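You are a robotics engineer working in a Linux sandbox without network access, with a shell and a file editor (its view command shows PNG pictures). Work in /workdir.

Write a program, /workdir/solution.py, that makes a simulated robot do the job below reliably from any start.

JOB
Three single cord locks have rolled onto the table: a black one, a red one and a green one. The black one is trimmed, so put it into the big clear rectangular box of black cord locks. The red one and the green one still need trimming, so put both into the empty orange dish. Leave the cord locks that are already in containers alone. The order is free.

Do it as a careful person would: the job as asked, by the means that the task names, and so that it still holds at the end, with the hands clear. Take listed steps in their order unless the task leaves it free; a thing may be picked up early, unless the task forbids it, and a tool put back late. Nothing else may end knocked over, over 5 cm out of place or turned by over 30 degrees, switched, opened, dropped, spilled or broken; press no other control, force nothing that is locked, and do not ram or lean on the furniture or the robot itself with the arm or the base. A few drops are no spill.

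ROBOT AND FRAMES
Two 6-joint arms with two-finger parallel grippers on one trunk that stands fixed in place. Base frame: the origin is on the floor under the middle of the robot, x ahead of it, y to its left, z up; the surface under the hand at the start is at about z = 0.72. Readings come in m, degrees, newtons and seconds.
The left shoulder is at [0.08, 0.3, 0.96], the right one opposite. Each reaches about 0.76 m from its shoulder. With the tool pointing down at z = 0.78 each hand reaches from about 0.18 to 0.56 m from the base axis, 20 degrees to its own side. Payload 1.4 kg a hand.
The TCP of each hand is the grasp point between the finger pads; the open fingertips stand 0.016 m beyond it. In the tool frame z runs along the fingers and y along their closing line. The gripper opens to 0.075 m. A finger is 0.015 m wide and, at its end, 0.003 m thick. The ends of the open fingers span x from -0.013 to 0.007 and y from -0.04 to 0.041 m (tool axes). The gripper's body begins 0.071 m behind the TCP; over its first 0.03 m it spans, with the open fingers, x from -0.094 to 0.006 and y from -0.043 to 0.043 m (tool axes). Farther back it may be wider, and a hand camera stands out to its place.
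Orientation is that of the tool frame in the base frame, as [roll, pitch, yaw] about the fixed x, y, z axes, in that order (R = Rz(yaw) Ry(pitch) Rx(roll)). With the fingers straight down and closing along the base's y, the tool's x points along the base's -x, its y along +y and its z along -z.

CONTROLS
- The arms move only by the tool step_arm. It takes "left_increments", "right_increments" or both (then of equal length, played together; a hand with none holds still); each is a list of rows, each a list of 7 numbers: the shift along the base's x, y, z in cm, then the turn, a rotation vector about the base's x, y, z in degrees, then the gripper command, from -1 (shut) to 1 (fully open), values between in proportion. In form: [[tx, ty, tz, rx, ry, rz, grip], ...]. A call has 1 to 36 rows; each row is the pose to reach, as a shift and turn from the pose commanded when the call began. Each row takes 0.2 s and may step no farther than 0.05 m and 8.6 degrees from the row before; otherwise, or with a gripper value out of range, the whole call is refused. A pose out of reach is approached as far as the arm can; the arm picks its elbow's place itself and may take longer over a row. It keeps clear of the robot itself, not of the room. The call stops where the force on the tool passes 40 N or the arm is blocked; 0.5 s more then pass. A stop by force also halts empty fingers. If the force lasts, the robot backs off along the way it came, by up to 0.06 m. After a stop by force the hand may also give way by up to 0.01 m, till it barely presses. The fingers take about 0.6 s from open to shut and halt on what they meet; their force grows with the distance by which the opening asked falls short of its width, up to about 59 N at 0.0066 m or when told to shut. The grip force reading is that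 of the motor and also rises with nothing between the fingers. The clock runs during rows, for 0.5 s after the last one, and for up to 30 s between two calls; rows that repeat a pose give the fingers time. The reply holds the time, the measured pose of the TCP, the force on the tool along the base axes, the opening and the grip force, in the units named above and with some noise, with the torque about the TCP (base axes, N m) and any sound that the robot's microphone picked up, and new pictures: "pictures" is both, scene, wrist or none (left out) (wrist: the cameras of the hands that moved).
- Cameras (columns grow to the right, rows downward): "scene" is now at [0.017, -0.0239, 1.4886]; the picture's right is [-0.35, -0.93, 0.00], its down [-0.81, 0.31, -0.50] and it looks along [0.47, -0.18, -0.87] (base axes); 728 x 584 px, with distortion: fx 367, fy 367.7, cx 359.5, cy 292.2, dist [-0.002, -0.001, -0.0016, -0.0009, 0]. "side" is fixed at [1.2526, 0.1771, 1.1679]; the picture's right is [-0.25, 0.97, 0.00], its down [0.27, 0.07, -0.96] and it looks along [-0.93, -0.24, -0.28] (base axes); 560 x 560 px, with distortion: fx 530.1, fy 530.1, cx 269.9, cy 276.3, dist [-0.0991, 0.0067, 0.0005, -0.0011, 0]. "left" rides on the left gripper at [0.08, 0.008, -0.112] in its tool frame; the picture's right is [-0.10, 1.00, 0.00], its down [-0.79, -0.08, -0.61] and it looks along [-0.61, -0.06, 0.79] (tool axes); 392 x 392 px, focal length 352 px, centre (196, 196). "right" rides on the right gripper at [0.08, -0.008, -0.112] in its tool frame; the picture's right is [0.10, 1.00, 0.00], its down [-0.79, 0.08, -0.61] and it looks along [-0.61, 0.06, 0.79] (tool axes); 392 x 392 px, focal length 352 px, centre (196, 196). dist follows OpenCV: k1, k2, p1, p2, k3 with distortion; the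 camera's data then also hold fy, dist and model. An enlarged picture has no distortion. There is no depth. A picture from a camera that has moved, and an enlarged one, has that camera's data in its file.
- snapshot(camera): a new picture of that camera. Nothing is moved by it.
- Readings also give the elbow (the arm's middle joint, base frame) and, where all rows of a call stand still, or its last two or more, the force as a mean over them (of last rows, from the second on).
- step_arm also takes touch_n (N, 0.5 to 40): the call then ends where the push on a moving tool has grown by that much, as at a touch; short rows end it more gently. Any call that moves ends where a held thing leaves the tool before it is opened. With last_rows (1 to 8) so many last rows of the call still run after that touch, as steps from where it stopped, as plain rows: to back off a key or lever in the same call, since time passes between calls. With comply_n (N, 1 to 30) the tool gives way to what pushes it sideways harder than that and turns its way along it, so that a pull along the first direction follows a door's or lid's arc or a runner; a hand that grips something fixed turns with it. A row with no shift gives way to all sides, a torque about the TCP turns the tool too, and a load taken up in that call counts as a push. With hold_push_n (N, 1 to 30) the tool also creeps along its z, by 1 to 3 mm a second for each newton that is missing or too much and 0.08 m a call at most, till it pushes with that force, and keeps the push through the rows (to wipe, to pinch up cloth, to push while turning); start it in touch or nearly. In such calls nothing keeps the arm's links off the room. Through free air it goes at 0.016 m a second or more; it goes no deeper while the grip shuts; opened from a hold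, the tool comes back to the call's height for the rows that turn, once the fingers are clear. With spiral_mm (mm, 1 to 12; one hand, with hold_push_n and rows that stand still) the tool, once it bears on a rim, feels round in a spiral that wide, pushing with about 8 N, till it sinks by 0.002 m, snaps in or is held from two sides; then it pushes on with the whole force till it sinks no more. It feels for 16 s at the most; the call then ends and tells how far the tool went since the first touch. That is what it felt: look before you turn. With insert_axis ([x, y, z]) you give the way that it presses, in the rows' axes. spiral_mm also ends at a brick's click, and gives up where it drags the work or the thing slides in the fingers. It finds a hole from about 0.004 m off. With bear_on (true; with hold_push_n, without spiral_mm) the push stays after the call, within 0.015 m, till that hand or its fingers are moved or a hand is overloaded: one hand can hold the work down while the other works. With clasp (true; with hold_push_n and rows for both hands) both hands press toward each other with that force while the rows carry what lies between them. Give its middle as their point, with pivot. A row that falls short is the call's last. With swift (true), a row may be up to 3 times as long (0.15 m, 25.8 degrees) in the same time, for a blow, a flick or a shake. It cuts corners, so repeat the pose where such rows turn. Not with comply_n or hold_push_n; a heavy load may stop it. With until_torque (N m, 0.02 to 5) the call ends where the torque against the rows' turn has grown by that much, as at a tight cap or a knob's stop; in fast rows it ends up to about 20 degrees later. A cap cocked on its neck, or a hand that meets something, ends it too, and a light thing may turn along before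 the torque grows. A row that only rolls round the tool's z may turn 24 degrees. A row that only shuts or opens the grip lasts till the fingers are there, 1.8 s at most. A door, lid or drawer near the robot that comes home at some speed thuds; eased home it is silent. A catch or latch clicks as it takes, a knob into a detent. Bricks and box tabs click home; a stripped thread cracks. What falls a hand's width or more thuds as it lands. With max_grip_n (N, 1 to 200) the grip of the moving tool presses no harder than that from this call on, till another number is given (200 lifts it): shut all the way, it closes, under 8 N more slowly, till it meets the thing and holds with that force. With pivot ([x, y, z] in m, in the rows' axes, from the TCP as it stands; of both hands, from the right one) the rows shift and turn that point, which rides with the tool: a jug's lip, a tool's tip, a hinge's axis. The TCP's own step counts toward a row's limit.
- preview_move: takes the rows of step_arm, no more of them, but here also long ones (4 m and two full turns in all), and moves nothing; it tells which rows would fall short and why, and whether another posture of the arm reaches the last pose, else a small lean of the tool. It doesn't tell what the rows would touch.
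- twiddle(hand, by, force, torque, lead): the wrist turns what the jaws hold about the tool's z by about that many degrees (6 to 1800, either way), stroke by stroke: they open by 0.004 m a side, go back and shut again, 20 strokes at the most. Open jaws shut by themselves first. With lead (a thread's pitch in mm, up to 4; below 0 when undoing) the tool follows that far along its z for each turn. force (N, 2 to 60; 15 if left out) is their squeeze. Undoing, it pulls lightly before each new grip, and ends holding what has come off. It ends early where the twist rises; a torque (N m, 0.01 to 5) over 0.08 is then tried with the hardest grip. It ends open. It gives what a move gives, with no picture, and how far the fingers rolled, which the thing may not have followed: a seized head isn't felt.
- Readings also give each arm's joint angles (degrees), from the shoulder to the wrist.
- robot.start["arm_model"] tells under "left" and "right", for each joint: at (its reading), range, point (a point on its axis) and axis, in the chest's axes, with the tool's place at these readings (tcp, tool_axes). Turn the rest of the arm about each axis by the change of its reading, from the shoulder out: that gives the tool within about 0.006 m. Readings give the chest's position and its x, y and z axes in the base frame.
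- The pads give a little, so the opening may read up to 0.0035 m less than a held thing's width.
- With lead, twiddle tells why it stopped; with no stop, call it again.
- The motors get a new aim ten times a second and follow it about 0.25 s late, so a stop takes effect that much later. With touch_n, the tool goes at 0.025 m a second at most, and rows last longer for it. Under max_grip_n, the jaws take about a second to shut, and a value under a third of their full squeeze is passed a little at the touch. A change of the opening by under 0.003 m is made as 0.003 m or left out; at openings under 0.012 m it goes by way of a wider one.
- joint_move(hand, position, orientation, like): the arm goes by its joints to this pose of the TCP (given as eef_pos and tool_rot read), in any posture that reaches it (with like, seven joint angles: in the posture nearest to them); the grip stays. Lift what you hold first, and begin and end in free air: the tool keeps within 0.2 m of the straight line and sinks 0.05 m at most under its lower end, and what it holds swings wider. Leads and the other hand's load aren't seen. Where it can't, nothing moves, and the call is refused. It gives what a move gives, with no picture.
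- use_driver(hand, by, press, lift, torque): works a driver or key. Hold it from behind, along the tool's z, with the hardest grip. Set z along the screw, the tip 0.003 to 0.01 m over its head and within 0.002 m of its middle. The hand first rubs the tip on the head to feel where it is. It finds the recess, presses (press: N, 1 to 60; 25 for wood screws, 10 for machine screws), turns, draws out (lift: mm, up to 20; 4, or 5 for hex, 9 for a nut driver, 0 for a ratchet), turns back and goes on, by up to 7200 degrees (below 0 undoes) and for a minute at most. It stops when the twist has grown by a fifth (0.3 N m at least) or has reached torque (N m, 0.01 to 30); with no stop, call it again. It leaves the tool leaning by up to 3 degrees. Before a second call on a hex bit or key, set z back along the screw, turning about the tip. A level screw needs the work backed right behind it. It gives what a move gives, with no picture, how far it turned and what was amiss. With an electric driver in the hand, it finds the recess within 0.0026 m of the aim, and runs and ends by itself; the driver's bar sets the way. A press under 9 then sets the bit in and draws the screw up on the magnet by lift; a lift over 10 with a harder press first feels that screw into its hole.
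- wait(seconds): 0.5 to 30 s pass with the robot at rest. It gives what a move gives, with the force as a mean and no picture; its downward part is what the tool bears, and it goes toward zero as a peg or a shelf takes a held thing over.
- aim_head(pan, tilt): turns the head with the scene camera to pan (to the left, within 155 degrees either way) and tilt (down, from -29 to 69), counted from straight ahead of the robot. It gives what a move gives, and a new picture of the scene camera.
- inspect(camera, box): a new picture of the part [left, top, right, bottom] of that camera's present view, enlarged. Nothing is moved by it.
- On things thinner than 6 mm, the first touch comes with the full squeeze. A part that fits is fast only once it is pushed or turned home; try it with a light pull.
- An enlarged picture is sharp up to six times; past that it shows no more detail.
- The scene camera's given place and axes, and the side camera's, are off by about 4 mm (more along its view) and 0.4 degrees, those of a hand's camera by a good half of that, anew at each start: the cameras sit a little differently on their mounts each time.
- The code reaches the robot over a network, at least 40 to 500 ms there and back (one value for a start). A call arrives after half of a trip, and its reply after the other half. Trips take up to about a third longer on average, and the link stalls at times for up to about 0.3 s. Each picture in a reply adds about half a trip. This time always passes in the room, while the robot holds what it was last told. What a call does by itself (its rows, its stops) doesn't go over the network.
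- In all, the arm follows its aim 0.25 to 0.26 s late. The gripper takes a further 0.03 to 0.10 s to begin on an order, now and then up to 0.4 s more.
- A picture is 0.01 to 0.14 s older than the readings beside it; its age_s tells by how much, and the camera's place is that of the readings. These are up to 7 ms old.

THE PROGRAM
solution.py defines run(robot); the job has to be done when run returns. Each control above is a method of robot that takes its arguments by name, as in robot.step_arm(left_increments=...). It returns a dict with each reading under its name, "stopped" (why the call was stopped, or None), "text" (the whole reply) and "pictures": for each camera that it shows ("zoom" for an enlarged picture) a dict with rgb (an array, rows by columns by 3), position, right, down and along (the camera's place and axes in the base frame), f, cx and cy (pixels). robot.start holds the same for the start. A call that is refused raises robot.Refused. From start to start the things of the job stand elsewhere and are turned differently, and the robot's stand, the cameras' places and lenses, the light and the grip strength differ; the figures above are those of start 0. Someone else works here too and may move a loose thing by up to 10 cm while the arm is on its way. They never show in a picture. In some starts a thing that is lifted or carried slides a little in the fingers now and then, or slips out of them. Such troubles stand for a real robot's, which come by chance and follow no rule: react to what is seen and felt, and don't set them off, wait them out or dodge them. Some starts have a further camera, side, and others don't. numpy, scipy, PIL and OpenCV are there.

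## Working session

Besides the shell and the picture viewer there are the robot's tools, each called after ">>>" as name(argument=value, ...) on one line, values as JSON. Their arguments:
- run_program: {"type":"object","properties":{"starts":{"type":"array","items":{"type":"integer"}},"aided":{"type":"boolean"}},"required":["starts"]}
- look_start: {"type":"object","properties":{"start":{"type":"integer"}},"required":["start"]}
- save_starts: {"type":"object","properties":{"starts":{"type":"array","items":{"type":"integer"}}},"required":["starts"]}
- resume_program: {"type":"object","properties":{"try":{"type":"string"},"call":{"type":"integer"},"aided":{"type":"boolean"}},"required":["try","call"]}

Start 0 reads:
time: 0.0
left_eef_pos: [0.3972, 0.2974, 0.8858]
left_tool_rot: [-179.6, 0.1, 179.4]
left_contact_force: [-0.2, -0.1, -0.8]
left_wrist_torque: [0.02, 0.0, 0.0]
left_finger_gap: 0.075
left_finger_force: 0.0
left_joint angles: [0.3, 26.6, 0.0, 93.2, 60.1, 89.6, -0.3]
left_elbow: [0.1981, 0.2989, 1.1961]
right_eef_pos: [0.3976, -0.3024, 0.8847]
right_tool_rot: [-179.7, 0.2, 180.0]
right_contact_force: [-0.7, -1.2, -0.1]
right_wrist_torque: [0.01, 0.0, 0.0]
right_finger_gap: 0.075
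right_finger_force: 0.1
right_joint angles: [-0.3, 26.7, 0.0, 93.3, 59.8, 90.3, -0.2]
right_elbow: [0.1991, -0.301, 1.1961]
chest position: [-0.0001, 0.0001, 0.96]
chest axes: [[1.0, 0.0, 0.0], [0.0, 1.0, 0.0], [0.0, 0.0, 1.0]]
head pan, tilt: [-20.8, 59.9]
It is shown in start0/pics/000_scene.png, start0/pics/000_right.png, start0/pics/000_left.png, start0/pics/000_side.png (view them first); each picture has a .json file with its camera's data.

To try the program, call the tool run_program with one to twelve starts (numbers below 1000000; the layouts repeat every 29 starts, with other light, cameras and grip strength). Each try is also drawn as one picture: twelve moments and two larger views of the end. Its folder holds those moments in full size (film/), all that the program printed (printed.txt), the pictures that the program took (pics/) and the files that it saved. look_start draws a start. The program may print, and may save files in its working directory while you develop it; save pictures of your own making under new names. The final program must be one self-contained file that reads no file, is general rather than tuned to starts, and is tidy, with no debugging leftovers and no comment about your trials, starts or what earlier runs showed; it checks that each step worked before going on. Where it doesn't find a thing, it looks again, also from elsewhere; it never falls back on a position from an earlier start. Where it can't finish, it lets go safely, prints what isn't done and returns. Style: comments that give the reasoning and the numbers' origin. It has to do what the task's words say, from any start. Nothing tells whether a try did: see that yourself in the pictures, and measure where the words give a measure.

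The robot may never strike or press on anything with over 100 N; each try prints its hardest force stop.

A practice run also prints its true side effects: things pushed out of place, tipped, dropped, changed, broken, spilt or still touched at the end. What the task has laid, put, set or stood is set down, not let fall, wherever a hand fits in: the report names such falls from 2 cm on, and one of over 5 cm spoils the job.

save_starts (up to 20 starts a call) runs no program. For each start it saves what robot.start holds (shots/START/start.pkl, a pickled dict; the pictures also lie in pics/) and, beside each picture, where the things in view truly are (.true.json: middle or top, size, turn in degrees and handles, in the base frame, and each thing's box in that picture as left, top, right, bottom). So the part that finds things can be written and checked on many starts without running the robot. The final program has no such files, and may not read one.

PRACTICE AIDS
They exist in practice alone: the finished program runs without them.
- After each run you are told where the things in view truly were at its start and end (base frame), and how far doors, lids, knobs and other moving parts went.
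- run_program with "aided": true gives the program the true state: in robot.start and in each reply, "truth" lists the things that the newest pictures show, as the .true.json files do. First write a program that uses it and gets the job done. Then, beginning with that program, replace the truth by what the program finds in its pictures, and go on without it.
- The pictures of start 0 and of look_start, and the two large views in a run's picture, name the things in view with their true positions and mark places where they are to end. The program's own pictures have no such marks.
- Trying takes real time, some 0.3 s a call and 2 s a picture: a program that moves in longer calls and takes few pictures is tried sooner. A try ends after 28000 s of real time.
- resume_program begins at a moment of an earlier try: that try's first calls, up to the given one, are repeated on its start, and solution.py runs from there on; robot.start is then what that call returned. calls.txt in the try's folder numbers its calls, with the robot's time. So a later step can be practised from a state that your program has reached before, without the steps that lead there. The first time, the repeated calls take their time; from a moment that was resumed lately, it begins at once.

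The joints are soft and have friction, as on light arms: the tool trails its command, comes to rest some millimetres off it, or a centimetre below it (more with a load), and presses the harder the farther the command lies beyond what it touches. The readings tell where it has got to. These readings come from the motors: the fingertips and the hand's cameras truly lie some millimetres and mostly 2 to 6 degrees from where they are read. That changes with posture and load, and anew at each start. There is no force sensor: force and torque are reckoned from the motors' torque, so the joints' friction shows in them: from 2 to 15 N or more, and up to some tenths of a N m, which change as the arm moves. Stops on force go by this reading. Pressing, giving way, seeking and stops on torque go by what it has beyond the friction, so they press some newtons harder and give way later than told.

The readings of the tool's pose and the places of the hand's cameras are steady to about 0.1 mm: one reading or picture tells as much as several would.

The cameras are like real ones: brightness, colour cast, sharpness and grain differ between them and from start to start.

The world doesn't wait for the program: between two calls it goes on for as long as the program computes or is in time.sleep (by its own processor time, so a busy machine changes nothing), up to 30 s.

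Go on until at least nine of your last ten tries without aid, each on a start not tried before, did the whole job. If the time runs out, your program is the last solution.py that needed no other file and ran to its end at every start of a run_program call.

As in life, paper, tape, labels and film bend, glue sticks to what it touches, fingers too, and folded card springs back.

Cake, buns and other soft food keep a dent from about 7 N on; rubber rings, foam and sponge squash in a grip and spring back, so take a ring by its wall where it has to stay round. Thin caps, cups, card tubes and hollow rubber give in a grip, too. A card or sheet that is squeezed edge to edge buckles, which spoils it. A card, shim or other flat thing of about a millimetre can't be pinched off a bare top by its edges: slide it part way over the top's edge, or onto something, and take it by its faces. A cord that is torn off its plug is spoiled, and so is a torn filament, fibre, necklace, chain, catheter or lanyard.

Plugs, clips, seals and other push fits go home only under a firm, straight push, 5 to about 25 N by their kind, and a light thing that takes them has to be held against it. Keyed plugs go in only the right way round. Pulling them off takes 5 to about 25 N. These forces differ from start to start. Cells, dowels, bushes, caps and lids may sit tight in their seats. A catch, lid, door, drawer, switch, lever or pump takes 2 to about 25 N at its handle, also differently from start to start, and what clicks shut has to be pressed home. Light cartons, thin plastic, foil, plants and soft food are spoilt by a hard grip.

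```bash
cd /workdir; ls -laR . | head -50; for f in start0/pics/*.json; do echo $f; cat $f; echo; done; nproc; python3 -c "import cv2, scipy, numpy; print(cv2.__version__, scipy.__version__, numpy.__version__)"; pip list 2>/dev/null
```

```text
.:
total 16
drwxr-xr-x  4 agent agent 4096 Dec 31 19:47 .
drwxr-xr-x 22 root  root  4096 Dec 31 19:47 ..
drwxr-xr-x  2 agent agent 4096 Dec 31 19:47 pics
drwxr-xr-x  3 agent agent 4096 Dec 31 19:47 start0

./pics:
total 8
drwxr-xr-x 2 agent agent 4096 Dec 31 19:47 .
drwxr-xr-x 4 agent agent 4096 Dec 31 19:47 ..

./start0:
total 12
drwxr-xr-x 3 agent agent 4096 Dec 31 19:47 .
drwxr-xr-x 4 agent agent 4096 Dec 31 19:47 ..
drwxr-xr-x 2 agent agent 4096 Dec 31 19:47 pics

./start0/pics:
total 1548
drwxr-xr-x 2 agent agent   4096 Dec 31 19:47 .
drwxr-xr-x 3 agent agent   4096 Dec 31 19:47 ..
-rw-r--r-- 1 agent agent    200 Jan  1  1970 000_left.json
-rw-r--r-- 1 agent agent 225604 Jan  1  1970 000_left.png
-rw-r--r-- 1 agent agent    198 Jan  1  1970 000_right.json
-rw-r--r-- 1 agent agent 209826 Jan  1  1970 000_right.png
-rw-r--r-- 1 agent agent    277 Jan  1  1970 000_scene.json
-rw-r--r-- 1 agent agent 689002 Jan  1  1970 000_scene.png
-rw-r--r-- 1 agent agent    276 Jan  1  1970 000_side.json
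-rw-r--r-- 1 agent agent 423605 Jan  1  1970 000_side.png
start0/pics/000_left.json
{"position": [0.3176, 0.3079, 0.9974], "right": [0.1078, 0.9942, -0.0061], "down": [0.7832, -0.0812, 0.6165], "along": [0.6124, -0.0712, -0.7873], "f": 351.9, "cx": 196.0, "cy": 196.0, "age_s": 0.029}
start0/pics/000_right.json
{"position": [0.318, -0.3098, 0.9969], "right": [-0.0966, 0.9953, -0.0048], "down": [0.7833, 0.079, 0.6166], "along": [0.6141, 0.0559, -0.7873], "f": 351.9, "cx": 196.0, "cy": 196.0, "age_s": 0.038}
start0/pics/000_scene.json
{"position": [0.017, -0.0239, 1.4886], "right": [-0.3549, -0.9349, 0.0], "down": [-0.809, 0.3071, -0.5012], "along": [0.4685, -0.1779, -0.8654], "f": 367.0, "cx": 359.5, "cy": 292.2, "fy": 367.7, "dist": [-0.002, -0.001, -0.0016, -0.0009, 0], "model": "radial", "age_s": 0.045}
start0/pics/000_side.json
{"position": [1.2526, 0.1771, 1.1679], "right": [-0.253, 0.9675, 0.0], "down": [0.2727, 0.0713, -0.9595], "along": [-0.9282, -0.2428, -0.2818], "f": 530.1, "cx": 269.9, "cy": 276.3, "fy": 530.1, "dist": [-0.0991, 0.0067, 0.0005, -0.0011, 0], "model": "radial", "age_s": 0.019}
2
4.12.0 1.16.1 2.3.5
```

View /workdir/start0/pics/000_scene.png

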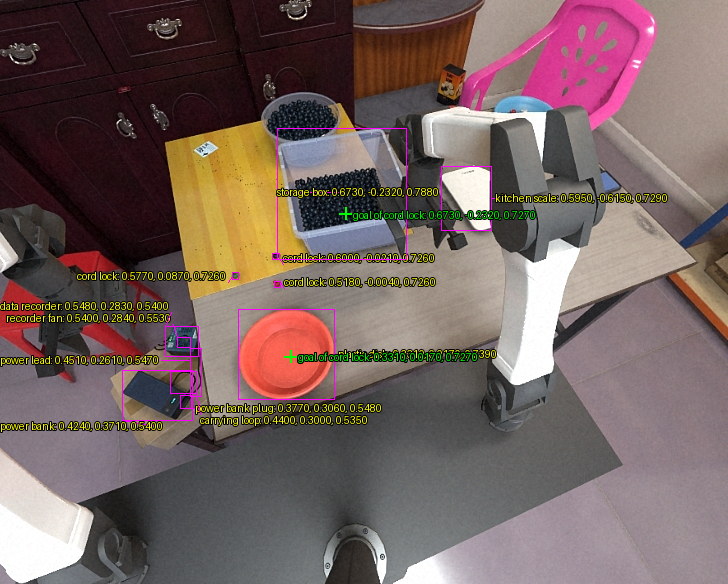

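View /workdir/start0/pics/000_right.png

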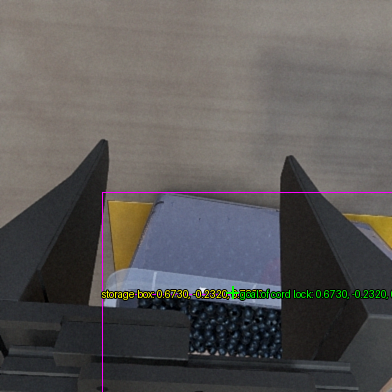

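View /workdir/start0/pics/000_left.png

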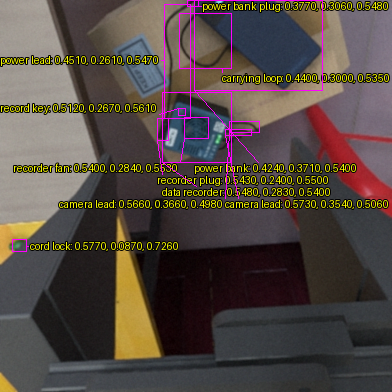

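View /workdir/start0/pics/000_side.png

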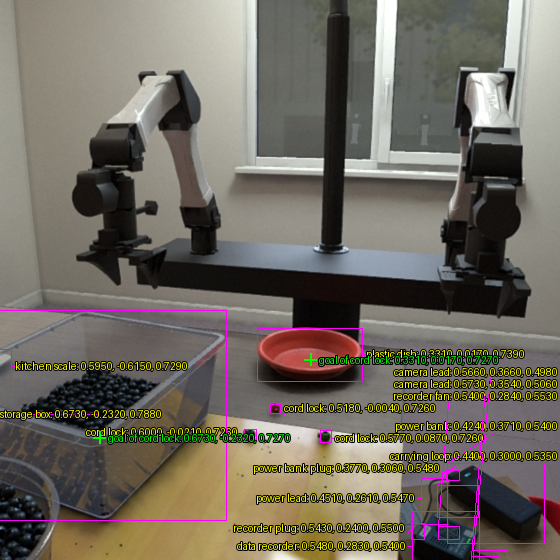

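>>> save_starts(starts=[0,1,2,3,4,5,6,7,8,9,10,11,12,13,14,15,16,17,18,19])

```text
shots/0: start.pkl, pics/000_scene.true.json, pics/000_right.true.json, pics/000_left.true.json, pics/000_side.true.json
shots/1: start.pkl, pics/000_scene.true.json, pics/000_right.true.json, pics/000_left.true.json, pics/000_side.true.json
shots/2: start.pkl, pics/000_scene.true.json, pics/000_right.true.json, pics/000_left.true.json, pics/000_side.true.json
shots/3: start.pkl, pics/000_scene.true.json, pics/000_right.true.json, pics/000_left.true.json, pics/000_side.true.json
shots/4: start.pkl, pics/000_scene.true.json, pics/000_right.true.json, pics/000_left.true.json, pics/000_side.true.json
shots/5: start.pkl, pics/000_scene.true.json, pics/000_right.true.json, pics/000_left.true.json, pics/000_side.true.json
shots/6: start.pkl, pics/000_scene.true.json, pics/000_right.true.json, pics/000_left.true.json, pics/000_side.true.json
shots/7: start.pkl, pics/000_scene.true.json, pics/000_right.true.json, pics/000_left.true.json, pics/000_side.true.json
shots/8: start.pkl, pics/000_scene.true.json, pics/000_right.true.json, pics/000_left.true.json, pics/000_side.true.json
shots/9: start.pkl, pics/000_scene.true.json, pics/000_right.true.json, pics/000_left.true.json, pics/000_side.true.json
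shots/10: start.pkl, pics/000_scene.true.json, pics/000_right.true.json, pics/000_left.true.json, pics/000_side.true.json
shots/11: start.pkl, pics/000_scene.true.json, pics/000_right.true.json, pics/000_left.true.json, pics/000_side.true.json
shots/12: start.pkl, pics/000_scene.true.json, pics/000_right.true.json, pics/000_left.true.json, pics/000_side.true.json
shots/13: start.pkl, pics/000_scene.true.json, pics/000_right.true.json, pics/000_left.true.json, pics/000_side.true.json
shots/14: start.pkl, pics/000_scene.true.json, pics/000_right.true.json, pics/000_left.true.json, pics/000_side.true.json
shots/15: start.pkl, pics/000_scene.true.json, pics/000_right.true.json, pics/000_left.true.json, pics/000_side.true.json
shots/16: start.pkl, pics/000_scene.true.json, pics/000_right.true.json, pics/000_left.true.json, pics/000_side.true.json
shots/17: start.pkl, pics/000_scene.true.json, pics/000_right.true.json, pics/000_left.true.json, pics/000_side.true.json
shots/18: start.pkl, pics/000_scene.true.json, pics/000_right.true.json, pics/000_left.true.json, pics/000_side.true.json
shots/19: start.pkl, pics/000_scene.true.json, pics/000_right.true.json, pics/000_left.true.json, pics/000_side.true.json
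```

```bash
cd /workdir; ls shots/0 shots/0/pics; cat shots/0/pics/000_scene.true.json; echo; python3 -c "
import pickle
s=pickle.load(open('shots/0/start.pkl','rb'))
for k,v in s.items():
    if k=='pictures':
        for c,p in v.items(): print(c,{a:(b if a!='rgb' else b.shape) for a,b in p.items()})
    else: print(k,repr(v))
"
```

```text
shots/0:
pics
start.pkl

shots/0/pics:
000_left.json
000_left.png
000_left.true.json
000_right.json
000_right.png
000_right.true.json
000_scene.json
000_scene.png
000_scene.true.json
000_side.json
000_side.png
000_side.true.json
{"time_s": 0.0, "things": [{"name": "cord lock", "centre": [0.6, -0.021, 0.726], "size": [0.016, 0.016, 0.013], "yaw": -114.0, "tilt": 0, "foot_top_z": [0.72, 0.733], "box": [272, 253, 279, 259]}, {"name": "storage box", "centre": [0.673, -0.232, 0.788], "size": [0.313, 0.285, 0.136], "yaw": -7.0, "tilt": 0, "foot_top_z": [0.72, 0.855], "box": [277, 128, 406, 259]}, {"name": "cord lock", "centre": [0.518, -0.004, 0.726], "size": [0.016, 0.016, 0.013], "yaw": 30.0, "tilt": 0, "foot_top_z": [0.72, 0.733], "box": [274, 281, 280, 287]}, {"name": "plastic dish", "centre": [0.331, 0.017, 0.739], "size": [0.2, 0.198, 0.037], "yaw": -81.0, "tilt": 0, "foot_top_z": [0.72, 0.757], "box": [238, 309, 334, 399]}, {"name": "cord lock", "centre": [0.577, 0.087, 0.726], "size": [0.016, 0.016, 0.013], "yaw": -91.0, "tilt": 0, "foot_top_z": [0.72, 0.733], "box": [232, 272, 238, 279]}, {"name": "power bank plug", "centre": [0.377, 0.306, 0.548], "size": [0.026, 0.008, 0.016], "yaw": 136.0, "tilt": 90, "foot_top_z": [0.544, 0.552], "box": [180, 395, 191, 408]}, {"name": "power lead", "centre": [0.451, 0.261, 0.547], "corners": [[0.525, 0.245, 0.55], [0.525, 0.245, 0.55], [0.389, 0.291, 0.548], [0.397, 0.275, 0.549]], "top_z":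 0.55, "box": [190, 348, 201, 396]}, {"name": "record key", "centre": [0.512, 0.267, 0.561], "moves": "slides", "axis": [0.0, 0.0, -1.0], "now": -0.0, "shut_open": [0.0, 0.001]}, {"name": "carrying loop", "centre": [0.44, 0.3, 0.535], "corners": [[0.431, 0.276, 0.537], [0.466, 0.306, 0.532], [0.44, 0.341, 0.533], [0.4, 0.3, 0.54]], "top_z": 0.54, "box": [170, 371, 196, 393]}, {"name": "power bank", "centre": [0.424, 0.371, 0.54], "size": [0.066, 0.04, 0.152], "yaw": 136.0, "tilt": 90, "foot_top_z": [0.52, 0.56], "box": [122, 370, 192, 420]}, {"name": "recorder fan", "centre": [0.54, 0.284, 0.553], "moves": "turns", "axis": [0.0, 0.0, 1.0], "pivot": [0.54, 0.284, 0.551], "now": 0.0, "shut_open": [0.0, 360.0], "box": [177, 337, 190, 347]}, {"name": "recorder plug", "centre": [0.543, 0.24, 0.55], "size": [0.026, 0.008, 0.016], "yaw": 156.0, "tilt": 90, "foot_top_z": [0.546, 0.554]}, {"name": "data recorder", "centre": [0.548, 0.283, 0.54], "size": [0.074, 0.04, 0.078], "yaw": 156.0, "tilt": 90, "foot_top_z": [0.52, 0.56], "box": [165, 326, 198, 356]}, {"name": "kitchen scale", "centre": [0.595, -0.615, 0.729], "size": [0.17, 0.22, 0.018], "yaw": -90.0, "tilt": 0, "foot_top_z": [0.72, 0.738], "box": [441, 166, 491, 230]}, {"name": "camera lead", "centre": [0.573, 0.354, 0.506], "corners": [[0.558, 0.32, 0.53], [0.58, 0.365, 0.502], [0.577, 0.364, 0.472], [0.558, 0.32, 0.53]], "top_z": 0.531}, {"name": "camera lead", "centre": [0.566, 0.366, 0.498], "corners": [[0.545, 0.326, 0.53], [0.577, 0.377, 0.504], [0.577, 0.377, 0.504], [0.545, 0.326, 0.53]], "top_z": 0.531}]}
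stopped None
text 'time: 0.0\nleft_eef_pos: [0.3972, 0.2974, 0.8858]\nleft_tool_rot: [-179.6, 0.1, 179.4]\nleft_contact_force: [-0.2, -0.1, -0.8]\nleft_wrist_torque: [0.02, 0.0, 0.0]\nleft_finger_gap: 0.075\nleft_finger_force: 0.0\nleft_joint angles: [0.3, 26.6, 0.0, 93.2, 60.1, 89.6, -0.3]\nleft_elbow: [0.1981, 0.2989, 1.1961]\nright_eef_pos: [0.3976, -0.3024, 0.8847]\nright_tool_rot: [-179.7, 0.2, 180.0]\nright_contact_force: [-0.7, -1.2, -0.1]\nright_wrist_torque: [0.01, 0.0, 0.0]\nright_finger_gap: 0.075\nright_finger_force: 0.1\nright_joint angles: [-0.3, 26.7, 0.0, 93.3, 59.8, 90.3, -0.2]\nright_elbow: [0.1991, -0.301, 1.1961]\nchest position: [-0.0001, 0.0001, 0.96]\nchest axes: [[1.0, 0.0, 0.0], [0.0, 1.0, 0.0], [0.0, 0.0, 1.0]]\nhead pan, tilt: [-20.8, 59.9]'
time 0.0
left_eef_pos [0.3972, 0.2974, 0.8858]
left_tool_rot [-179.6, 0.1, 179.4]
left_contact_force [-0.2, -0.1, -0.8]
left_wrist_torque [0.02, 0.0, 0.0]
left_finger_gap 0.075
left_finger_force 0.0
left_joint angles [0.3, 26.6, 0.0, 93.2, 60.1, 89.6, -0.3]
left_elbow [0.1981, 0.2989, 1.1961]
right_eef_pos [0.3976, -0.3024, 0.8847]
right_tool_rot [-179.7, 0.2, 180.0]
right_contact_force [-0.7, -1.2, -0.1]
right_wrist_torque [0.01, 0.0, 0.0]
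right_finger_gap 0.075
right_finger_force 0.1
right_joint angles [-0.3, 26.7, 0.0, 93.3, 59.8, 90.3, -0.2]
right_elbow [0.1991, -0.301, 1.1961]
chest position [-0.0001, 0.0001, 0.96]
chest axes [[1.0, 0.0, 0.0], [0.0, 1.0, 0.0], [0.0, 0.0, 1.0]]
head pan, tilt [-20.8, 59.9]
scene {'position': array([ 0.017 , -0.0239,  1.4886]), 'right': array([-0.3549, -0.9349,  0.    ]), 'down': array([-0.809 ,  0.3071, -0.5012]), 'along': array([ 0.4685, -0.1779, -0.8654]), 'f': 367.0, 'cx': 359.5, 'cy': 292.2, 'fy': 367.7, 'dist': array([-0.002 , -0.001 , -0.0016, -0.0009,  0.    ]), 'model': 'radial', 'age_s': 0.045, 'rgb': (584, 728, 3)}
right {'position': array([ 0.318 , -0.3098,  0.9969]), 'right': array([-0.0966,  0.9953, -0.0048]), 'down': array([0.7833, 0.079 , 0.6166]), 'along': array([ 0.6141,  0.0559, -0.7873]), 'f': 351.9, 'cx': 196.0, 'cy': 196.0, 'age_s': 0.038, 'rgb': (392, 392, 3)}
left {'position': array([0.3176, 0.3079, 0.9974]), 'right': array([ 0.1078,  0.9942, -0.0061]), 'down': array([ 0.7832, -0.0812,  0.6165]), 'along': array([ 0.6124, -0.0712, -0.7873]), 'f': 351.9, 'cx': 196.0, 'cy': 196.0, 'age_s': 0.029, 'rgb': (392, 392, 3)}
side {'position': array([1.2526, 0.1771, 1.1679]), 'right': array([-0.253 ,  0.9675,  0.    ]), 'down': array([ 0.2727,  0.0713, -0.9595]), 'along': array([-0.9282, -0.2428, -0.2818]), 'f': 530.1, 'cx': 269.9, 'cy': 276.3, 'fy': 530.1, 'dist': array([-0.0991,  0.0067,  0.0005, -0.0011,  0.    ]), 'model': 'radial', 'age_s': 0.019, 'rgb': (560, 560, 3)}
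arm_model {'left': {'at': [0.28, 26.61, 0.0, 93.2, 60.08, 89.59, -0.29], 'range': [[-148.0, 173.0], [-88.0, 118.0], [0.0, 0.0], [2.0, 175.0], [-88.0, 88.0], [2.0, 178.0], [-118.0, 118.0]], 'point': [[0.06, 0.3, -0.0409], [0.08, 0.2999, 0.0], [0.08, 0.2999, 0.0], [0.1982, 0.2993, 0.236], [0.4406, 0.2981, 0.1663], [0.4803, 0.298, 0.0924], [0.4409, 0.2979, 0.057]], 'axis': [[0.0, 0.0, -1.0], [0.0048, 1.0, 0.0], [0.0, 0.0, 0.0], [0.0048, 1.0, 0.0], [0.0048, 1.0, 0.0], [1.0, -0.0048, 0.002], [-0.002, 0.0071, 1.0]], 'slides': [False, False, False, False, False, False, False], 'tcp': [0.3971, 0.2974, -0.0741], 'tool_axes': [[-1.0, 0.01, -0.002], [0.01, 0.9999, -0.0071], [0.002, -0.0071, -1.0]]}, 'right': {'at': [-0.28, 26.72, 0.0, 93.3, 59.8, 90.27, -0.23], 'range': [[-148.0, 173.0], [-88.0, 118.0], [0.0, 0.0], [2.0, 175.0], [-88.0, 88.0], [2.0, 178.0], [-118.0, 118.0]], 'point': [[0.06, -0.3, -0.0409], [0.08, -0.3001, 0.0], [0.08, -0.3001, 0.0], [0.1987, -0.3007, 0.2358], [0.4408, -0.3018, 0.1652], [0.4806, -0.302, 0.0913], [0.4412, -0.302, 0.0559]], 'axis': [[0.0, 0.0, 1.0], [0.0049, 1.0, 0.0], [0.0, 0.0, 0.0], [0.0049, 1.0, 0.0], [0.0049, 1.0, 0.0], [-1.0, 0.0049, -0.0031], [0.003, -0.0047, -1.0]], 'slides': [False, False, False, False, False, False, False], 'tcp': [0.3976, -0.3026, -0.0753], 'tool_axes': [[-1.0, 0.0009, -0.003], [0.0009, 1.0, -0.0047], [0.003, -0.0047, -1.0]]}}
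```

>>> save_starts(starts=[20,21,22,23,24,25,26,27,28,29,30,31,32,33,34,35,36,37,38,39])

```text
shots/20: start.pkl, pics/000_scene.true.json, pics/000_right.true.json, pics/000_left.true.json, pics/000_side.true.json
shots/21: start.pkl, pics/000_scene.true.json, pics/000_right.true.json, pics/000_left.true.json, pics/000_side.true.json
shots/22: start.pkl, pics/000_scene.true.json, pics/000_right.true.json, pics/000_left.true.json, pics/000_side.true.json
shots/23: start.pkl, pics/000_scene.true.json, pics/000_right.true.json, pics/000_left.true.json, pics/000_side.true.json
shots/24: start.pkl, pics/000_scene.true.json, pics/000_right.true.json, pics/000_left.true.json, pics/000_side.true.json
shots/25: start.pkl, pics/000_scene.true.json, pics/000_right.true.json, pics/000_left.true.json, pics/000_side.true.json
shots/26: start.pkl, pics/000_scene.true.json, pics/000_right.true.json, pics/000_left.true.json, pics/000_side.true.json
shots/27: start.pkl, pics/000_scene.true.json, pics/000_right.true.json, pics/000_left.true.json, pics/000_side.true.json
shots/28: start.pkl, pics/000_scene.true.json, pics/000_right.true.json, pics/000_left.true.json, pics/000_side.true.json
shots/29: start.pkl, pics/000_scene.true.json, pics/000_right.true.json, pics/000_left.true.json, pics/000_side.true.json
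shots/30: start.pkl, pics/000_scene.true.json, pics/000_right.true.json, pics/000_left.true.json, pics/000_side.true.json
shots/31: start.pkl, pics/000_scene.true.json, pics/000_right.true.json, pics/000_left.true.json, pics/000_side.true.json
shots/32: start.pkl, pics/000_scene.true.json, pics/000_right.true.json, pics/000_left.true.json, pics/000_side.true.json
shots/33: start.pkl, pics/000_scene.true.json, pics/000_right.true.json, pics/000_left.true.json, pics/000_side.true.json
shots/34: start.pkl, pics/000_scene.true.json, pics/000_right.true.json, pics/000_left.true.json, pics/000_side.true.json
shots/35: start.pkl, pics/000_scene.true.json, pics/000_right.true.json, pics/000_left.true.json, pics/000_side.true.json
shots/36: start.pkl, pics/000_scene.true.json, pics/000_right.true.json, pics/000_left.true.json, pics/000_side.true.json
shots/37: start.pkl, pics/000_scene.true.json, pics/000_right.true.json, pics/000_left.true.json, pics/000_side.true.json
shots/38: start.pkl, pics/000_scene.true.json, pics/000_right.true.json, pics/000_left.true.json, pics/000_side.true.json
shots/39: start.pkl, pics/000_scene.true.json, pics/000_right.true.json, pics/000_left.true.json, pics/000_side.true.json
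```

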